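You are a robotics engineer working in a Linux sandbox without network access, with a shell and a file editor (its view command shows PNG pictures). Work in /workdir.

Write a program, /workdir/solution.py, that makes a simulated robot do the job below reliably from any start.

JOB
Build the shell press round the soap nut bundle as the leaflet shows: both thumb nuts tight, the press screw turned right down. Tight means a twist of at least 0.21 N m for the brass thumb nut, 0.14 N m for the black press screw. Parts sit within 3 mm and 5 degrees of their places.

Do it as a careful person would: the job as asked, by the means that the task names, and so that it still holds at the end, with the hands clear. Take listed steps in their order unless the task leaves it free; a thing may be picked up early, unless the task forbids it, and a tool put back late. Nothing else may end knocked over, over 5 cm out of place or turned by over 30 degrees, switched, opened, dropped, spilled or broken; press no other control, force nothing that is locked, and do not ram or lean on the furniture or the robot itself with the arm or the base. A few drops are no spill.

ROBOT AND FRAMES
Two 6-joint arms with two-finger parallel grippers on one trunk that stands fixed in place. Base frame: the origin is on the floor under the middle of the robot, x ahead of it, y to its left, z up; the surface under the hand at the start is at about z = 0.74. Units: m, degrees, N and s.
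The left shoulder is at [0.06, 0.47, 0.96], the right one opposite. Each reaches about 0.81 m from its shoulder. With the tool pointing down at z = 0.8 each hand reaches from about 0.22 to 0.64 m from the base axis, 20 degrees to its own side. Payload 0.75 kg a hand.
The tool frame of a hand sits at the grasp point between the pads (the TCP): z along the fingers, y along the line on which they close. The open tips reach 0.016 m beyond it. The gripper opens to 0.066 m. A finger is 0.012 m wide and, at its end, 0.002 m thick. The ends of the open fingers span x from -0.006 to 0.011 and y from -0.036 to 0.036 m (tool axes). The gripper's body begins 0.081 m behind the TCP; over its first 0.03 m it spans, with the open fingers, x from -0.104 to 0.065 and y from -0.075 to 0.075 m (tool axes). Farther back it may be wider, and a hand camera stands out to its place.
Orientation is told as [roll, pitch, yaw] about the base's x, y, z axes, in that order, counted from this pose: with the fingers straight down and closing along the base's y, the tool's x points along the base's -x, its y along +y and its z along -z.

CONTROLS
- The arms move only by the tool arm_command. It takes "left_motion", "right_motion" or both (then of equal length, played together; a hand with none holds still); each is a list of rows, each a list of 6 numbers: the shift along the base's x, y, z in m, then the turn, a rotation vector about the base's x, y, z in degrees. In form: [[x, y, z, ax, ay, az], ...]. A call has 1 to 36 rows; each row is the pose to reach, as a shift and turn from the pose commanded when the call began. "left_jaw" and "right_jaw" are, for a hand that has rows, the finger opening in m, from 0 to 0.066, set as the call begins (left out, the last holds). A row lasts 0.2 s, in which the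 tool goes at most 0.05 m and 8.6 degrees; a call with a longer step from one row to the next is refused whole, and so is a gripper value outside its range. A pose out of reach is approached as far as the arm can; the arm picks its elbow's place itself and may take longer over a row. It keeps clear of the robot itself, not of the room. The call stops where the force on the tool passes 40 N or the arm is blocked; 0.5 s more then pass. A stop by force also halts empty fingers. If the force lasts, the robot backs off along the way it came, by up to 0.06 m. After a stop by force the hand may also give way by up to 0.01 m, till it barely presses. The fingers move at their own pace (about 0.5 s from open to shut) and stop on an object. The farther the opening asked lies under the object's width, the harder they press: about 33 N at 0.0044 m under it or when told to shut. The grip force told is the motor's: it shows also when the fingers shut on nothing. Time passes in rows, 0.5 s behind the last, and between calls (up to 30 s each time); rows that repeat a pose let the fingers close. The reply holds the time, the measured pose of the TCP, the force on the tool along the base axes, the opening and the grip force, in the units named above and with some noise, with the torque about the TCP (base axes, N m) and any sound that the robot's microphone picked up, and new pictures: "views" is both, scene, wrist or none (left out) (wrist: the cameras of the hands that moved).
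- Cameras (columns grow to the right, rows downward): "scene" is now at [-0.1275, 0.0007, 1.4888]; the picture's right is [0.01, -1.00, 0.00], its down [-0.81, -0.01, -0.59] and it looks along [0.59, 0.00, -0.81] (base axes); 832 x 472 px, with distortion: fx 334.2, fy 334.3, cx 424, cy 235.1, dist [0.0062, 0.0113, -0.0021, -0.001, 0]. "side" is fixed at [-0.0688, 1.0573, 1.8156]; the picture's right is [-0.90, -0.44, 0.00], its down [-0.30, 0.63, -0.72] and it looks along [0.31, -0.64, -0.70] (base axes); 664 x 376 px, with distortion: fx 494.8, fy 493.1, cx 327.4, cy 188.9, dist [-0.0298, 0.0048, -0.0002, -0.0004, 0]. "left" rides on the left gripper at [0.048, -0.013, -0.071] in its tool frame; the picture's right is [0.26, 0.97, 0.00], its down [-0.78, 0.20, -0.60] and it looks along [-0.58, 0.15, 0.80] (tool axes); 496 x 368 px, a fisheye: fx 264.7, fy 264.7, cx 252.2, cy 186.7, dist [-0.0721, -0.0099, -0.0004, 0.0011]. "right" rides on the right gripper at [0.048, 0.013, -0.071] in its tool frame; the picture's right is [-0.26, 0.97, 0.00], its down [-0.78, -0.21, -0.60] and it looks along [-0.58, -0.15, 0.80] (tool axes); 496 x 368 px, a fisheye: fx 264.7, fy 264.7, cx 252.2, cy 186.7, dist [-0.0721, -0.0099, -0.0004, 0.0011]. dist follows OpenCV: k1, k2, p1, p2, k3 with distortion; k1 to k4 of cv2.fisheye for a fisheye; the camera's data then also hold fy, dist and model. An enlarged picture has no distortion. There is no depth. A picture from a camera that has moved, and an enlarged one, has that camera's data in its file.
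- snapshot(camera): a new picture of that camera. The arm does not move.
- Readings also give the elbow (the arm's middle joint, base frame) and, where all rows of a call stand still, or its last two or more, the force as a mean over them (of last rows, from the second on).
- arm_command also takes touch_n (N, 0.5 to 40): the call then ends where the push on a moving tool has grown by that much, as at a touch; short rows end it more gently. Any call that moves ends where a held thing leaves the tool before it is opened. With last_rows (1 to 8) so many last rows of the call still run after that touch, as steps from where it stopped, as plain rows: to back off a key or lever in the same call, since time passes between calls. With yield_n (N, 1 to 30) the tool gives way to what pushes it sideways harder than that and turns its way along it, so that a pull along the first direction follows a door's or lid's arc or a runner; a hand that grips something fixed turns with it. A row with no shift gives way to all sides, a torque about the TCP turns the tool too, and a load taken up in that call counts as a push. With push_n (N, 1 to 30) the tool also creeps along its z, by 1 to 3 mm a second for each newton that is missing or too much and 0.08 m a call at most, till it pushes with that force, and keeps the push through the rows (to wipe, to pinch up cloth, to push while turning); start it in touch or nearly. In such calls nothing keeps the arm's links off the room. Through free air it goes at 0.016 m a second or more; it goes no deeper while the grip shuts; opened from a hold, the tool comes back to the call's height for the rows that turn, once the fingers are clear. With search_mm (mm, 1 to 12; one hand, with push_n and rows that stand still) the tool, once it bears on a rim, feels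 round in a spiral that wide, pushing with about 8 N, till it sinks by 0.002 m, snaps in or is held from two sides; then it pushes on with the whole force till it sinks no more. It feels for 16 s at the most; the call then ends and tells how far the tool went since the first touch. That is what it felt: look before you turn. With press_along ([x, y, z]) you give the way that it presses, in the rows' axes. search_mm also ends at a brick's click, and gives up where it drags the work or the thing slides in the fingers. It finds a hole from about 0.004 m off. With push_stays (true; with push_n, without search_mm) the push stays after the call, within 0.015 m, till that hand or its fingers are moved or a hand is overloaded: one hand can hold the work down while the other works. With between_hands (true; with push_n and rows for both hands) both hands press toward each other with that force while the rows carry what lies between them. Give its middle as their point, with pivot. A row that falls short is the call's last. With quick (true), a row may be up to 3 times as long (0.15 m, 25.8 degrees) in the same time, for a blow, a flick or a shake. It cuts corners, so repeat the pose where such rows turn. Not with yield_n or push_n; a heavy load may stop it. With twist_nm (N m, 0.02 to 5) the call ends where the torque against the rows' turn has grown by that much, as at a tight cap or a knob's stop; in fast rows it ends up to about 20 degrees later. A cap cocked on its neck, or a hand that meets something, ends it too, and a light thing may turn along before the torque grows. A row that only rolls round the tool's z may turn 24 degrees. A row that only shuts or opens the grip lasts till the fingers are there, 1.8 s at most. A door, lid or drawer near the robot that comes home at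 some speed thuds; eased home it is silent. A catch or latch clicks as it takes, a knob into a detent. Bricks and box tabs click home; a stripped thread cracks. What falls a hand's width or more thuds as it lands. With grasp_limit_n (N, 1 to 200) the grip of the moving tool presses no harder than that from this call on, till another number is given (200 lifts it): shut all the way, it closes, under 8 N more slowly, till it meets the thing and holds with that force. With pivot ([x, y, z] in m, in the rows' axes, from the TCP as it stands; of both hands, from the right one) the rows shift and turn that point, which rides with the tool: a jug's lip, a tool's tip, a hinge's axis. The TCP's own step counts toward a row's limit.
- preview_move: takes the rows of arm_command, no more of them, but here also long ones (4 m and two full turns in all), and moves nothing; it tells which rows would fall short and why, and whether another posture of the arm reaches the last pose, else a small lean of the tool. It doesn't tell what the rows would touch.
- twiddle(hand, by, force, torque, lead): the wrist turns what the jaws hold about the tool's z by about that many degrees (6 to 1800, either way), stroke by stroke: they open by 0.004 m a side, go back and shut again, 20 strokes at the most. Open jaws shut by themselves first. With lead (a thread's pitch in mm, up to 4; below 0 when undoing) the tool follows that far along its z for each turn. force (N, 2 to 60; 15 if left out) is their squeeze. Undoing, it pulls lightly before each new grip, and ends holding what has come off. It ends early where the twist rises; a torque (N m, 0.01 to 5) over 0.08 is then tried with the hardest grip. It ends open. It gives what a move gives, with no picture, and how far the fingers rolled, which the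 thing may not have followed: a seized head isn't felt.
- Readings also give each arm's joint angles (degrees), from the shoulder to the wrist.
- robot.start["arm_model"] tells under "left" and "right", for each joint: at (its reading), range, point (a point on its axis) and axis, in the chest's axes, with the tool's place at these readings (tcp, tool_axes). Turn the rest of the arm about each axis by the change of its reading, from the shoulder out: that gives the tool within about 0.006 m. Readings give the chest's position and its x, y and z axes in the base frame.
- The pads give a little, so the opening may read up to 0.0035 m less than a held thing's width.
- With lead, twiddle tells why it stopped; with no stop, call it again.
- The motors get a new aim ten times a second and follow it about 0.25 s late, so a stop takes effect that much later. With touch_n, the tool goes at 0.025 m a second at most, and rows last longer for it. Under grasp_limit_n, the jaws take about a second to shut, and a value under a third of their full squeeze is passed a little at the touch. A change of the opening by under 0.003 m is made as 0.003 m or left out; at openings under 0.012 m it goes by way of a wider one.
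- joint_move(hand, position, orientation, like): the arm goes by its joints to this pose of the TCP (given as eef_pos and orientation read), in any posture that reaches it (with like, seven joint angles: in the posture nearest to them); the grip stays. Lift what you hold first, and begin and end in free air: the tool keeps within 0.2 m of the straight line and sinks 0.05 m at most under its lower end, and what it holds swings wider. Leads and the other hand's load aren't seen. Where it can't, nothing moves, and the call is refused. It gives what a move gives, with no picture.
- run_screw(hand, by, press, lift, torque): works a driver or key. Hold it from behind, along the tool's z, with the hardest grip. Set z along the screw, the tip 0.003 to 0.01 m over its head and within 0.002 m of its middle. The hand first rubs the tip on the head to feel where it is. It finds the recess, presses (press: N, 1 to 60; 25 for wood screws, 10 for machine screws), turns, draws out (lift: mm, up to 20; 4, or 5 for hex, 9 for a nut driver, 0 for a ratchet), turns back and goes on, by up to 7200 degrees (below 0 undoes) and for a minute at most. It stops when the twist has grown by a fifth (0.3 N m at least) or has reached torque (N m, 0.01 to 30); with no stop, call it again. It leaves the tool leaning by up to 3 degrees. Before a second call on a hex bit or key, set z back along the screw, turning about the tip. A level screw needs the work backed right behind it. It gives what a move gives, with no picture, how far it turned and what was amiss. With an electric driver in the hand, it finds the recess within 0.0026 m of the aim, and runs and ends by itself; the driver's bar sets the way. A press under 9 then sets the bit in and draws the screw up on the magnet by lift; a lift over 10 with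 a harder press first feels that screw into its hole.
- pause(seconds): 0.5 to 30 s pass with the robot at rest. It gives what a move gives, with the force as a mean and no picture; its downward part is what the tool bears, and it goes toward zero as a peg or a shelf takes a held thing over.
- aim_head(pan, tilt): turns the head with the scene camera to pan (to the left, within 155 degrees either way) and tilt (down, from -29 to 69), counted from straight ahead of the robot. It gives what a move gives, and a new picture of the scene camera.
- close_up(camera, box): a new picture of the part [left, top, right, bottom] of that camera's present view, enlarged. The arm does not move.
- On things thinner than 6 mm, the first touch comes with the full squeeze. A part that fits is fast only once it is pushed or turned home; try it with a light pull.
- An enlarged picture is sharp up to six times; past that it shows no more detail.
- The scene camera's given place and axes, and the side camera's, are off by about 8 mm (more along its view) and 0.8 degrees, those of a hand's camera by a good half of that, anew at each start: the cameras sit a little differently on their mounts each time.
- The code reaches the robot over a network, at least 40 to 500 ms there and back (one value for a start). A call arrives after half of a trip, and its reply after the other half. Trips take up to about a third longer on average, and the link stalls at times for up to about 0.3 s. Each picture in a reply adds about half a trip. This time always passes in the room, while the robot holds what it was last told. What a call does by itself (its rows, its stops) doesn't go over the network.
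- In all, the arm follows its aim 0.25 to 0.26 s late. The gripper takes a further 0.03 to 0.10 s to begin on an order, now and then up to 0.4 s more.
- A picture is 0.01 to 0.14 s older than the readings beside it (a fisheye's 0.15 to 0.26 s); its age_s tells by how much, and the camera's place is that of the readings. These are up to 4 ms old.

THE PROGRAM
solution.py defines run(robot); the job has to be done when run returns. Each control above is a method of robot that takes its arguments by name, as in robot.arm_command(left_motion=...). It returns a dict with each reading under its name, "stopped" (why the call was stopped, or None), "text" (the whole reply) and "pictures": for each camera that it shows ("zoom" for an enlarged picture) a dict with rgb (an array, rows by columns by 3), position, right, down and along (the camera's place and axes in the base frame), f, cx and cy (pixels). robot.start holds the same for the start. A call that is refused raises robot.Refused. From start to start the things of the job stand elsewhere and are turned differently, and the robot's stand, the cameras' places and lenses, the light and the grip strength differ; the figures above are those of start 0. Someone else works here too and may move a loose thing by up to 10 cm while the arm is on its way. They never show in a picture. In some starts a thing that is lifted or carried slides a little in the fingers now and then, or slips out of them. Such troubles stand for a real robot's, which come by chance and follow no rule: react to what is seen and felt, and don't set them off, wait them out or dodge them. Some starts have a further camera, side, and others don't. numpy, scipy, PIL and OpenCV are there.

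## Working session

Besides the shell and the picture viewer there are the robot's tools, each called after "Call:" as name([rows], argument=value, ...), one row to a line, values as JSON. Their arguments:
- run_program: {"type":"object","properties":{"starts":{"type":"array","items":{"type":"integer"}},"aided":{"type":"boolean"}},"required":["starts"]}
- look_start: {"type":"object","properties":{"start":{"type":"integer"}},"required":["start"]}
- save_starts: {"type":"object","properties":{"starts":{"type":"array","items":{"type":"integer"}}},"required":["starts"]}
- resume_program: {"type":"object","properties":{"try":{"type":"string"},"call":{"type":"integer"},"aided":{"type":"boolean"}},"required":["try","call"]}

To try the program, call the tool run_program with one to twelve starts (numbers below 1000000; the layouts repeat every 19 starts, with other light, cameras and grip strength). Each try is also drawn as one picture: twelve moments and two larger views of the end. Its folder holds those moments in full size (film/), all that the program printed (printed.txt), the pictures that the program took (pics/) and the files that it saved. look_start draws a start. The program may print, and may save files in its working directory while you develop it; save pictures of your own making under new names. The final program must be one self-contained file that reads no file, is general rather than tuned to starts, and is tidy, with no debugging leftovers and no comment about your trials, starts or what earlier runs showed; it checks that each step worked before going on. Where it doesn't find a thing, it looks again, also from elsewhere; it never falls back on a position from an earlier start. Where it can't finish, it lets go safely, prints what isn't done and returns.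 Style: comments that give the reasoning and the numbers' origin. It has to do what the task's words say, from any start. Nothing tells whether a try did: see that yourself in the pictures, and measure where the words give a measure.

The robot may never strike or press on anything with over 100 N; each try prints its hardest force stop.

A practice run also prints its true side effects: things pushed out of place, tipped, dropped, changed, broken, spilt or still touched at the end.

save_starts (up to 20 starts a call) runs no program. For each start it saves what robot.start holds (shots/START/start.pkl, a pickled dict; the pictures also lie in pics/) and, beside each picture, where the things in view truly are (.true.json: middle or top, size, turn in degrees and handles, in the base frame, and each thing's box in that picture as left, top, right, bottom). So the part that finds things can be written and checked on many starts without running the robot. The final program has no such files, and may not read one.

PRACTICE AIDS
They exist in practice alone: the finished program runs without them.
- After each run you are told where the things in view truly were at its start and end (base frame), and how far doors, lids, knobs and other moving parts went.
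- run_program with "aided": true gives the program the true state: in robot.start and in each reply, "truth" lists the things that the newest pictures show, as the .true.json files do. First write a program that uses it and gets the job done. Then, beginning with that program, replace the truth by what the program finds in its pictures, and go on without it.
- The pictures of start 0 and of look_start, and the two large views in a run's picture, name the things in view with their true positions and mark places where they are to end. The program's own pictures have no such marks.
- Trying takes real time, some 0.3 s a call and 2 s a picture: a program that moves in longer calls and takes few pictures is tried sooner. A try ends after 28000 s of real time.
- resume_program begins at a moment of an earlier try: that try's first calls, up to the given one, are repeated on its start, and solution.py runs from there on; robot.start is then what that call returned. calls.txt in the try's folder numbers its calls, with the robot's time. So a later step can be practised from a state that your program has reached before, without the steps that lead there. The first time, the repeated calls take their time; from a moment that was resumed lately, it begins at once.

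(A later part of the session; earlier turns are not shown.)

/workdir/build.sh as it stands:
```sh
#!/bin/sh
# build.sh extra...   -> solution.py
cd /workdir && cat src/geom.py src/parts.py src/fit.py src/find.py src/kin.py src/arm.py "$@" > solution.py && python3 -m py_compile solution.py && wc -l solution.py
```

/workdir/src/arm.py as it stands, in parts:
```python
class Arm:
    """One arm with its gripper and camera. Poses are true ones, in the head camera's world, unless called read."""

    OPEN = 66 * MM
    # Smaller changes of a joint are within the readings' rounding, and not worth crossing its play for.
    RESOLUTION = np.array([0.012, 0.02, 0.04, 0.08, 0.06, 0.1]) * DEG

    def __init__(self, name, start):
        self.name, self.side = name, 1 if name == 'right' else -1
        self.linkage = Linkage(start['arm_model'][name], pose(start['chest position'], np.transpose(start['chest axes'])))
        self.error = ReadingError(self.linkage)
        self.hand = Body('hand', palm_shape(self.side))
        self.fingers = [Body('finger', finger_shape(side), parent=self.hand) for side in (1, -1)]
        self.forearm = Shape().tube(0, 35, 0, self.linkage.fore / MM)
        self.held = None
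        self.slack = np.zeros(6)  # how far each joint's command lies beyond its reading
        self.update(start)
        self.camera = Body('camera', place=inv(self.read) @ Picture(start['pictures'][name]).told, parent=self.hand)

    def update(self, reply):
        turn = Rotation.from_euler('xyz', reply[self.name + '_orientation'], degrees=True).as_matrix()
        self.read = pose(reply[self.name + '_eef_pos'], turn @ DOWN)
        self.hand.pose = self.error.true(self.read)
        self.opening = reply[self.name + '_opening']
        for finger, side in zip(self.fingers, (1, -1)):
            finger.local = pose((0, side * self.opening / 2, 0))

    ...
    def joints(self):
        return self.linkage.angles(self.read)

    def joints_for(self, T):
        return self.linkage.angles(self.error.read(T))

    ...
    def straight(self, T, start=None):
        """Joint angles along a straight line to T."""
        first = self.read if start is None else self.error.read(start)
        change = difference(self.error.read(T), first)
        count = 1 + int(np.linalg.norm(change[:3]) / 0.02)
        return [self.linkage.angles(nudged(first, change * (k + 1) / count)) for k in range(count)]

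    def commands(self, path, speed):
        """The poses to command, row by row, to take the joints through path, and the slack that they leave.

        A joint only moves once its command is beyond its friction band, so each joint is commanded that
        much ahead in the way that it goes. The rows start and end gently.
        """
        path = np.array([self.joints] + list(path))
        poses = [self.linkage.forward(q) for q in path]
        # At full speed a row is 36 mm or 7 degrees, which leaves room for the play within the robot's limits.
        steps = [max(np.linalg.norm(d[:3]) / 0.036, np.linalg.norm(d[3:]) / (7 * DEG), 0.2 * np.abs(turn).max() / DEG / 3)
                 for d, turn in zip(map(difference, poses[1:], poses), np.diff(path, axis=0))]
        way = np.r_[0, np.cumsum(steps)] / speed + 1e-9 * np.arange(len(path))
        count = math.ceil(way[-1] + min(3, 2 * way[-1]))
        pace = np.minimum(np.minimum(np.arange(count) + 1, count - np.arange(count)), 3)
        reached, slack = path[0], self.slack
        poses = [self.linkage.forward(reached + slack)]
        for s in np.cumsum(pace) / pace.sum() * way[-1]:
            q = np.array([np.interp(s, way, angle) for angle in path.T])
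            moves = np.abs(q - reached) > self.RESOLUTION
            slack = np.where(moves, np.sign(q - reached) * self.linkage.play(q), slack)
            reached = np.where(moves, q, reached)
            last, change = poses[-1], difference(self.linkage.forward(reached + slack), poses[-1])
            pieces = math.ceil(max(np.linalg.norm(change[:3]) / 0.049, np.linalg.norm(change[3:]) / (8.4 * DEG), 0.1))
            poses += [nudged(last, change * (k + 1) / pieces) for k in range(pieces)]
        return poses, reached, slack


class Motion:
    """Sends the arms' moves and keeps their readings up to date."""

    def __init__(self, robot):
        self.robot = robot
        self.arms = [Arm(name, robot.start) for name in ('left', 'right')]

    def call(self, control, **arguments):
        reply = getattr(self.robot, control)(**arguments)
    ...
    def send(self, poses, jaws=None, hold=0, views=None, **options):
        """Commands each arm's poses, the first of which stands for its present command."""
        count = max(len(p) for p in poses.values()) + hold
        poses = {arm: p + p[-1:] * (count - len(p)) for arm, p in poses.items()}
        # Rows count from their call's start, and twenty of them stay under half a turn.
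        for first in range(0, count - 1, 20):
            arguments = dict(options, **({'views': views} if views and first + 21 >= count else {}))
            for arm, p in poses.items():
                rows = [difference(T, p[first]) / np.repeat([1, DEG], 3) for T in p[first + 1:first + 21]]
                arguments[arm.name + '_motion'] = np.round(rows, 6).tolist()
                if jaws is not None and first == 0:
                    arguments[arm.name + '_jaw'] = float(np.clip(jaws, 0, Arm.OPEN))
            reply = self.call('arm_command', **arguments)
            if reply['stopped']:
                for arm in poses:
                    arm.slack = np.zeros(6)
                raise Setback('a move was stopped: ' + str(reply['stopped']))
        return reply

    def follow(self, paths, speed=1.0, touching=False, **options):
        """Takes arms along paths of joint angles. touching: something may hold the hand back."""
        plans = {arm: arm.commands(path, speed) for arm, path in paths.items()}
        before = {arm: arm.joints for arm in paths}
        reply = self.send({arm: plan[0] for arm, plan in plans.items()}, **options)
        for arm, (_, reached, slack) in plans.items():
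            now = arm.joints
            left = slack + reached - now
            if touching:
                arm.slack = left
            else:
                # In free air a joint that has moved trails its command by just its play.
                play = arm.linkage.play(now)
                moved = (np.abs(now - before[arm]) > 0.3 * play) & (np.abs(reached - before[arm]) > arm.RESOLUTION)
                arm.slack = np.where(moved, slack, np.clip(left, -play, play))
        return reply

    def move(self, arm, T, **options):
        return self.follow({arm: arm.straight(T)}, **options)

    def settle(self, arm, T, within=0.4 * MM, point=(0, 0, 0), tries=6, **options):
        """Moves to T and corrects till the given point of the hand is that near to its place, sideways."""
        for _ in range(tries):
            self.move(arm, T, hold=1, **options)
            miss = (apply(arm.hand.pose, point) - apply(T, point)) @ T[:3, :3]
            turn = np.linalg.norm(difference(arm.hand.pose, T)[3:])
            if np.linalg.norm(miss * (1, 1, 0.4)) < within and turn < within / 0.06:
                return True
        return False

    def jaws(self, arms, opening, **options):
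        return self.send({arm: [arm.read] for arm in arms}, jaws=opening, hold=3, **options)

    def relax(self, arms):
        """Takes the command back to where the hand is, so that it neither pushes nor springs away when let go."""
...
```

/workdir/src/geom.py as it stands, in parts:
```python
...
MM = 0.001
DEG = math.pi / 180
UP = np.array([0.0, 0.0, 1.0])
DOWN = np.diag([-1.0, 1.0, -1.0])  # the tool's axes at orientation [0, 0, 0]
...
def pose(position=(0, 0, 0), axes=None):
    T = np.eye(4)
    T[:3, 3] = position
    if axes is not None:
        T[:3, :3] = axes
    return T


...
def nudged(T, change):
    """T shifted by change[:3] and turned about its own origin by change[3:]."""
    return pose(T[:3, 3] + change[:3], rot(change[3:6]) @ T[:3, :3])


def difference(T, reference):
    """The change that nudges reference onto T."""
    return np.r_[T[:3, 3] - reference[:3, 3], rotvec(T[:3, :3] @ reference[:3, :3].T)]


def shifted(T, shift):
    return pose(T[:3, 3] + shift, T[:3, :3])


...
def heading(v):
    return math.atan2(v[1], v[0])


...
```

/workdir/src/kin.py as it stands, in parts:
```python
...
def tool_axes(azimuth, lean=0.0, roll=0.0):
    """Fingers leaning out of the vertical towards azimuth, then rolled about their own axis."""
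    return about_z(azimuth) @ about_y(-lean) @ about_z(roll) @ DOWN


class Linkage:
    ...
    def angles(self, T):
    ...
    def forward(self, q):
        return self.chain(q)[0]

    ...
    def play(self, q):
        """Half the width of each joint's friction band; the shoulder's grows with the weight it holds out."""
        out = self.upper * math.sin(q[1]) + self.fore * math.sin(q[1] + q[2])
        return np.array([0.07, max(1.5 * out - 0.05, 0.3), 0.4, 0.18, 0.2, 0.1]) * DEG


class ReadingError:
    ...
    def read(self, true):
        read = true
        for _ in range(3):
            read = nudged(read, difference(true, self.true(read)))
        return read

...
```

```bash
cd /workdir && python3 - <<'E'
a=open('src/arm.py').read()
a=a.replace("""    # Smaller changes of a joint are within the readings' rounding, and not worth crossing its play for.
    RESOLUTION = np.array([0.012, 0.02, 0.04, 0.08, 0.06, 0.1]) * DEG
""","")
a=a.replace("""        self.slack = np.zeros(6)  # how far each joint's command lies beyond its reading
        self.update(start)
""","""        self.update(start)
        self.expected = self.joints  # where the present command leaves the joints on average, if the hand is free
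        self.slack = np.zeros(6)     # how far the command lies beyond that, within the friction bands
""")
a=a.replace("""        first = self.read if start is None else self.error.read(start)""","""        first = self.linkage.forward(self.expected) if start is None else self.error.read(start)""")
old=a[a.index("    def commands"):a.index("class Motion")]
new='''    def commands(self, path, speed):
        """The poses to command, row by row, to take the joints through path, and the slack that they leave.

        A joint only moves once its command is beyond its friction band, so each joint is commanded that
        much ahead in the way that it goes. The rows start and end gently.
        """
        path = np.array([self.expected] + list(path))
        poses = [self.linkage.forward(q) for q in path]
        # At full speed a row is 36 mm or 7 degrees, which leaves room for the play within the robot's limits.
        steps = [max(np.linalg.norm(d[:3]) / 0.036, np.linalg.norm(d[3:]) / (7 * DEG), np.abs(turn).max() / (15 * DEG))
                 for d, turn in zip(map(difference, poses[1:], poses), np.diff(path, axis=0))]
        way = np.r_[0, np.cumsum(steps)] / speed + 1e-9 * np.arange(len(path))
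        count = math.ceil(way[-1] + min(2, 2 * way[-1]))
        pace = np.minimum(np.minimum(np.arange(count) + 1, count - np.arange(count)), 3)
        reached, slack = path[0], self.slack
        poses = [self.linkage.forward(reached + slack)]
        for s in np.cumsum(pace) / pace.sum() * way[-1]:
            q = np.array([np.interp(s, way, angle) for angle in path.T])
            play = self.linkage.play(q)
            reached, slack = q, np.clip(slack + 5 * (q - reached), -play, play)
            last, change = poses[-1], difference(self.linkage.forward(reached + slack), poses[-1])
            pieces = math.ceil(max(np.linalg.norm(change[:3]) / 0.049, np.linalg.norm(change[3:]) / (8.4 * DEG), 0.1))
            poses += [nudged(last, change * (k + 1) / pieces) for k in range(pieces)]
        return poses, slack


'''
a=a.replace(old,new)
a=a.replace("""                    arm.slack = np.zeros(6)
                raise""","""                    arm.expected, arm.slack = arm.joints, np.zeros(6)
                raise""")
old=a[a.index("    def follow"):]
new='''    def follow(self, paths, speed=1.0, touching=False, **options):
        """Takes arms along paths of joint angles. touching: something may hold the hand back."""
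        plans = {arm: arm.commands(path, speed) for arm, path in paths.items()}
        before = {arm: arm.read for arm in paths}
        reply = self.send({arm: plan[0] for arm, plan in plans.items()}, **options)
        for arm, path in paths.items():
            # Each stop scatters by about 0.6 mm, so after a short move only half of the miss is put right.
            travelled = np.linalg.norm(difference(arm.read, before[arm]) * np.repeat([1, 0.2], 3))
            trust = 0 if touching else min(0.45 + travelled / 0.15, 0.85)
            arm.expected, arm.slack = path[-1] + trust * (arm.joints - path[-1]), plans[arm][1]
        return reply

    def move(self, arm, T, **options):
        return self.follow({arm: arm.straight(T)}, **options)

    def peck(self, arm, T, back, **options):
        """Comes at T afresh from so far back, so that the joints always stop on the same side of their play."""
        start = shifted(T, back)
        return self.follow({arm: arm.straight(start) + arm.straight(T, start)}, speed=0.15, hold=1, **options)

    def jaws(self, arms, opening, **options):
        return self.send({arm: [arm.read] for arm in arms}, jaws=opening, hold=3, **options)

    def relax(self, arms):
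        """Takes the command back to where the hand is, so that it neither pushes nor springs away when let go."""
        poses, before = {}, {arm: arm.joints for arm in arms}
        for arm, now in before.items():
            command = arm.expected + arm.slack
            count = 2 + int(np.abs(command - now).max() / DEG)
            poses[arm] = [arm.linkage.forward(q) for q in np.linspace(command, now, count)]
        self.send(poses, hold=1)
        for arm, now in before.items():
            arm.expected, arm.slack = now, np.zeros(6)
'''
a=a.replace(old,new)
open('src/arm.py','w').write(a)
k=open('src/kin.py').read()
k=k.replace("[0.07, max(1.5 * out - 0.05, 0.3), 0.4, 0.18, 0.2, 0.1]","[0.08, max(1.5 * out - 0.05, 0.3), 0.2, 0.15, 0.08, 0.05]")
open('src/kin.py','w').write(k)
E
cat > exp/e5.py <<'E'

def run(robot):
    M=Motion(robot)
    np.set_printoptions(precision=2,suppress=True,linewidth=200)
    rng=np.random.default_rng(1)
    arm=M.arms[1]
    M.follow({a:[a.linkage.angles(pose((.25,-.5*a.side,1.05),DOWN))] for a in M.arms},hold=1)
    def miss(T):
        d=difference(arm.hand.pose,T)[:3]@tool_axes(arm.joints[0],lean*DEG)/MM
        return '(%.1f %.1f %.0f)'%tuple(d)
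    for P,lean in (((.29,-.025,.93),0),((.29,-.025,.83),0),((.45,-.3,.83),0),((.58,-.2,.87),20),((.58,-.05,.87),45)):
        az=heading(np.array(P)-arm.linkage.shoulder)
        T=pose(P,tool_axes(az,lean*DEG,20*DEG))
        M.follow({arm:[arm.joints_for(shifted(T,UP*.04))]},hold=1); M.move(arm,T,speed=.5,hold=1)
        s=miss(T)
        for k in range(2):
            T=shifted(T,np.r_[rng.normal(0,2,2),-12]*MM); M.move(arm,T,speed=.15,hold=1); s+=' | '+miss(T)
            for i in range(4): M.peck(arm,T,UP*6*MM); s+=miss(T)
        print(s)
E
./build.sh exp/e5.py
```

```text
1166 solution.py
```

Call:
run_program(starts=[1,2])

```text
start 1: the program ran to its end; ended at 120 s after 61 calls; force stops 0; side effects: none; picture: runs/013_start1/film.png
truly, at the start (base frame, m): red press frame middle [0.527, 0.073, 0.823], turned 164.0 degrees; drip cup middle [0.644, 0.196, 0.77], turned -79.0 degrees; black sieve plate middle [0.563, 0.323, 0.756], turned -97.0 degrees; press basket middle [0.518, 0.187, 0.772], turned -91.0 degrees; brown soap nut bundle middle [0.502, 0.257, 0.763], turned 74.0 degrees; wooden ram middle [0.434, 0.198, 0.763], turned 96.0 degrees; red press bridge middle [0.413, -0.135, 0.761], turned 75.0 degrees; brass thumb nut middle [0.53, -0.109, 0.755], turned -118.0 degrees; brass thumb nut middle [0.573, -0.24, 0.755], turned 105.0 degrees; black press screw middle [0.609, -0.166, 0.773], turned -91.0 degrees; teal parts board middle [0.534, 0.036, 0.755], turned -91.0 degrees
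truly, at the end (base frame, m): red press frame middle [0.527, 0.073, 0.823], turned 164.0 degrees; drip cup middle [0.644, 0.196, 0.77], turned -79.0 degrees; black sieve plate middle [0.563, 0.323, 0.756], turned -97.0 degrees; press basket middle [0.518, 0.187, 0.772], turned -91.0 degrees; brown soap nut bundle middle [0.502, 0.257, 0.763], turned 74.0 degrees; wooden ram middle [0.434, 0.198, 0.763], turned 96.0 degrees; red press bridge middle [0.413, -0.135, 0.761], turned 75.0 degrees; brass thumb nut middle [0.53, -0.109, 0.755], turned -118.0 degrees; brass thumb nut middle [0.573, -0.24, 0.755], turned 105.0 degrees; black press screw middle [0.609, -0.166, 0.773], turned -91.0 degrees; teal parts board middle [0.534, 0.036, 0.755], turned -91.0 degrees; shell press leaflet middle [0.803, 0.016, 0.873], turned -91.0 degrees; teal t-shirt middle [0.511, 0.593, 0.772], its own corners (two of the hem, then the upper outer ends) [[0.515, 0.514, 0.741], [0.507, 0.586, 0.741], [0.609, 0.642, 0.741], [0.434, 0.538, 0.741]], the middle of its top edge [0.534, 0.677, 0.745], 20% lying open
(-0.3 0.1 -2) | (-0.5 -0.2 -1)(0.7 -0.0 2)(1.1 0.8 2)(-0.4 1.0 -2)(-0.5 -0.4 0) | (0.2 0.2 0)(-0.0 0.1 1)(-0.1 -0.1 1)(-0.5 -0.1 -1)(0.5 0.0 1)
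(0.8 -1.0 -1) | (1.5 0.5 1)(0.9 0.9 1)(0.7 1.2 -1)(-1.0 -0.2 -1)(-0.1 -0.4 0) | (0.0 0.1 -0)(0.7 0.9 1)(0.7 -0.0 0)(0.1 0.5 0)(-0.1 -0.9 0)
(-0.6 0.5 -4) | (0.6 -0.4 -1)(0.7 -0.0 1)(0.5 -0.2 1)(-0.2 0.0 0)(-0.3 -0.5 -0) | (-0.2 -0.8 -1)(0.2 0.9 1)(1.1 0.6 -0)(-0.2 -0.2 -0)(0.0 -0.4 -0)
(-1.3 0.5 -1) | (0.3 -0.3 0)(1.4 -0.8 1)(-0.5 -0.3 -1)(-0.2 -0.4 0)(-0.2 -0.9 -0) | (-0.2 -0.6 -0)(0.7 0.9 1)(0.0 -0.3 -0)(-0.3 0.8 -0)(-0.2 0.3 1)
(-2.4 0.9 -1) | (-1.5 -0.5 -1)(-0.4 -0.2 -0)(0.2 -0.3 -0)(1.0 -1.0 1)(0.9 -0.5 1) | (-1.1 -0.9 -1)(0.8 -0.6 0)(2.9 0.5 1)(-0.8 0.0 0)(0.3 -0.2 1)

start 2: the program ran to its end; ended at 119 s after 61 calls; force stops 0; side effects: none; picture: runs/013_start2/film.png
truly, at the start (base frame, m): red press frame middle [0.504, -0.041, 0.823], turned -149.0 degrees; drip cup middle [0.6, 0.12, 0.77], turned -90.0 degrees; black sieve plate middle [0.607, 0.268, 0.756], turned -10.0 degrees; press basket middle [0.519, 0.145, 0.772], turned 18.0 degrees; brown soap nut bundle middle [0.522, 0.267, 0.763], turned 172.0 degrees; wooden ram middle [0.392, 0.136, 0.763], turned -123.0 degrees; red press bridge middle [0.404, -0.196, 0.761], turned 173.0 degrees; brass thumb nut middle [0.525, -0.19, 0.755], turned -90.0 degrees; brass thumb nut middle [0.544, -0.324, 0.755], turned 159.0 degrees; black press screw middle [0.623, -0.22, 0.773], turned -73.0 degrees; teal parts board middle [0.53, -0.03, 0.755], turned -90.0 degrees
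truly, at the end (base frame, m): red press frame middle [0.504, -0.041, 0.823], turned -149.0 degrees; drip cup middle [0.6, 0.12, 0.77], turned -90.0 degrees; black sieve plate middle [0.607, 0.268, 0.756], turned -10.0 degrees; press basket middle [0.519, 0.145, 0.772], turned 18.0 degrees; brown soap nut bundle middle [0.522, 0.267, 0.763], turned 172.0 degrees; wooden ram middle [0.392, 0.136, 0.763], turned -123.0 degrees; red press bridge middle [0.404, -0.196, 0.761], turned 173.0 degrees; brass thumb nut middle [0.525, -0.19, 0.755], turned -90.0 degrees; brass thumb nut middle [0.544, -0.324, 0.755], turned 159.0 degrees; black press screw middle [0.623, -0.219, 0.773], turned -73.0 degrees; teal parts board middle [0.53, -0.03, 0.755], turned -90.0 degrees; shell press leaflet middle [0.802, 0.008, 0.873], turned -89.0 degrees; teal t-shirt middle [0.511, 0.543, 0.772], its own corners (two of the hem, then the upper outer ends) [[0.515, 0.464, 0.741], [0.507, 0.536, 0.741], [0.609, 0.592, 0.741], [0.434, 0.488, 0.741]], the middle of its top edge [0.534, 0.627, 0.745], 20% lying open
(-0.1 0.9 -1) | (0.7 -0.5 -1)(0.3 -0.5 0)(0.7 -0.9 3)(1.8 0.1 1)(1.1 -0.1 1) | (-0.8 0.3 -2)(-1.1 -0.3 -1)(0.7 -0.9 2)(-0.5 1.9 -1)(1.2 -0.9 1)
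(1.2 -0.2 -1) | (2.1 0.5 1)(-1.3 0.3 1)(-1.1 0.0 -1)(0.1 -0.4 1)(0.8 -0.9 1) | (0.6 -1.6 -2)(0.2 0.6 -0)(0.6 0.5 0)(-1.3 -0.4 -0)(0.8 -0.1 1)
(1.3 0.9 -4) | (-0.5 -0.8 -1)(0.3 -1.3 1)(-0.1 -1.0 -0)(-0.1 -0.0 2)(0.2 1.0 -1) | (-0.2 0.9 -1)(-0.3 0.8 -1)(1.3 -0.7 1)(-0.1 -0.6 1)(-0.9 -1.0 -0)
(-0.2 0.0 -2) | (0.0 2.2 0)(-0.7 1.6 -0)(0.2 -0.5 -1)(-0.6 -0.1 0)(1.1 -0.7 2) | (-0.5 -1.8 -1)(0.4 0.9 0)(-1.1 -0.2 1)(1.1 0.8 1)(0.5 -0.8 0)
(-22.5 -1.5 -15) | (-32.9 -2.1 -20)(27.2 3.2 16)(4.7 -0.7 3)(3.8 -0.4 3)(0.8 -1.6 1) | (-2.2 0.5 -2)(1.8 1.1 -0)(-1.3 -1.1 -0)(0.1 0.2 0)(0.4 -1.0 1)
```

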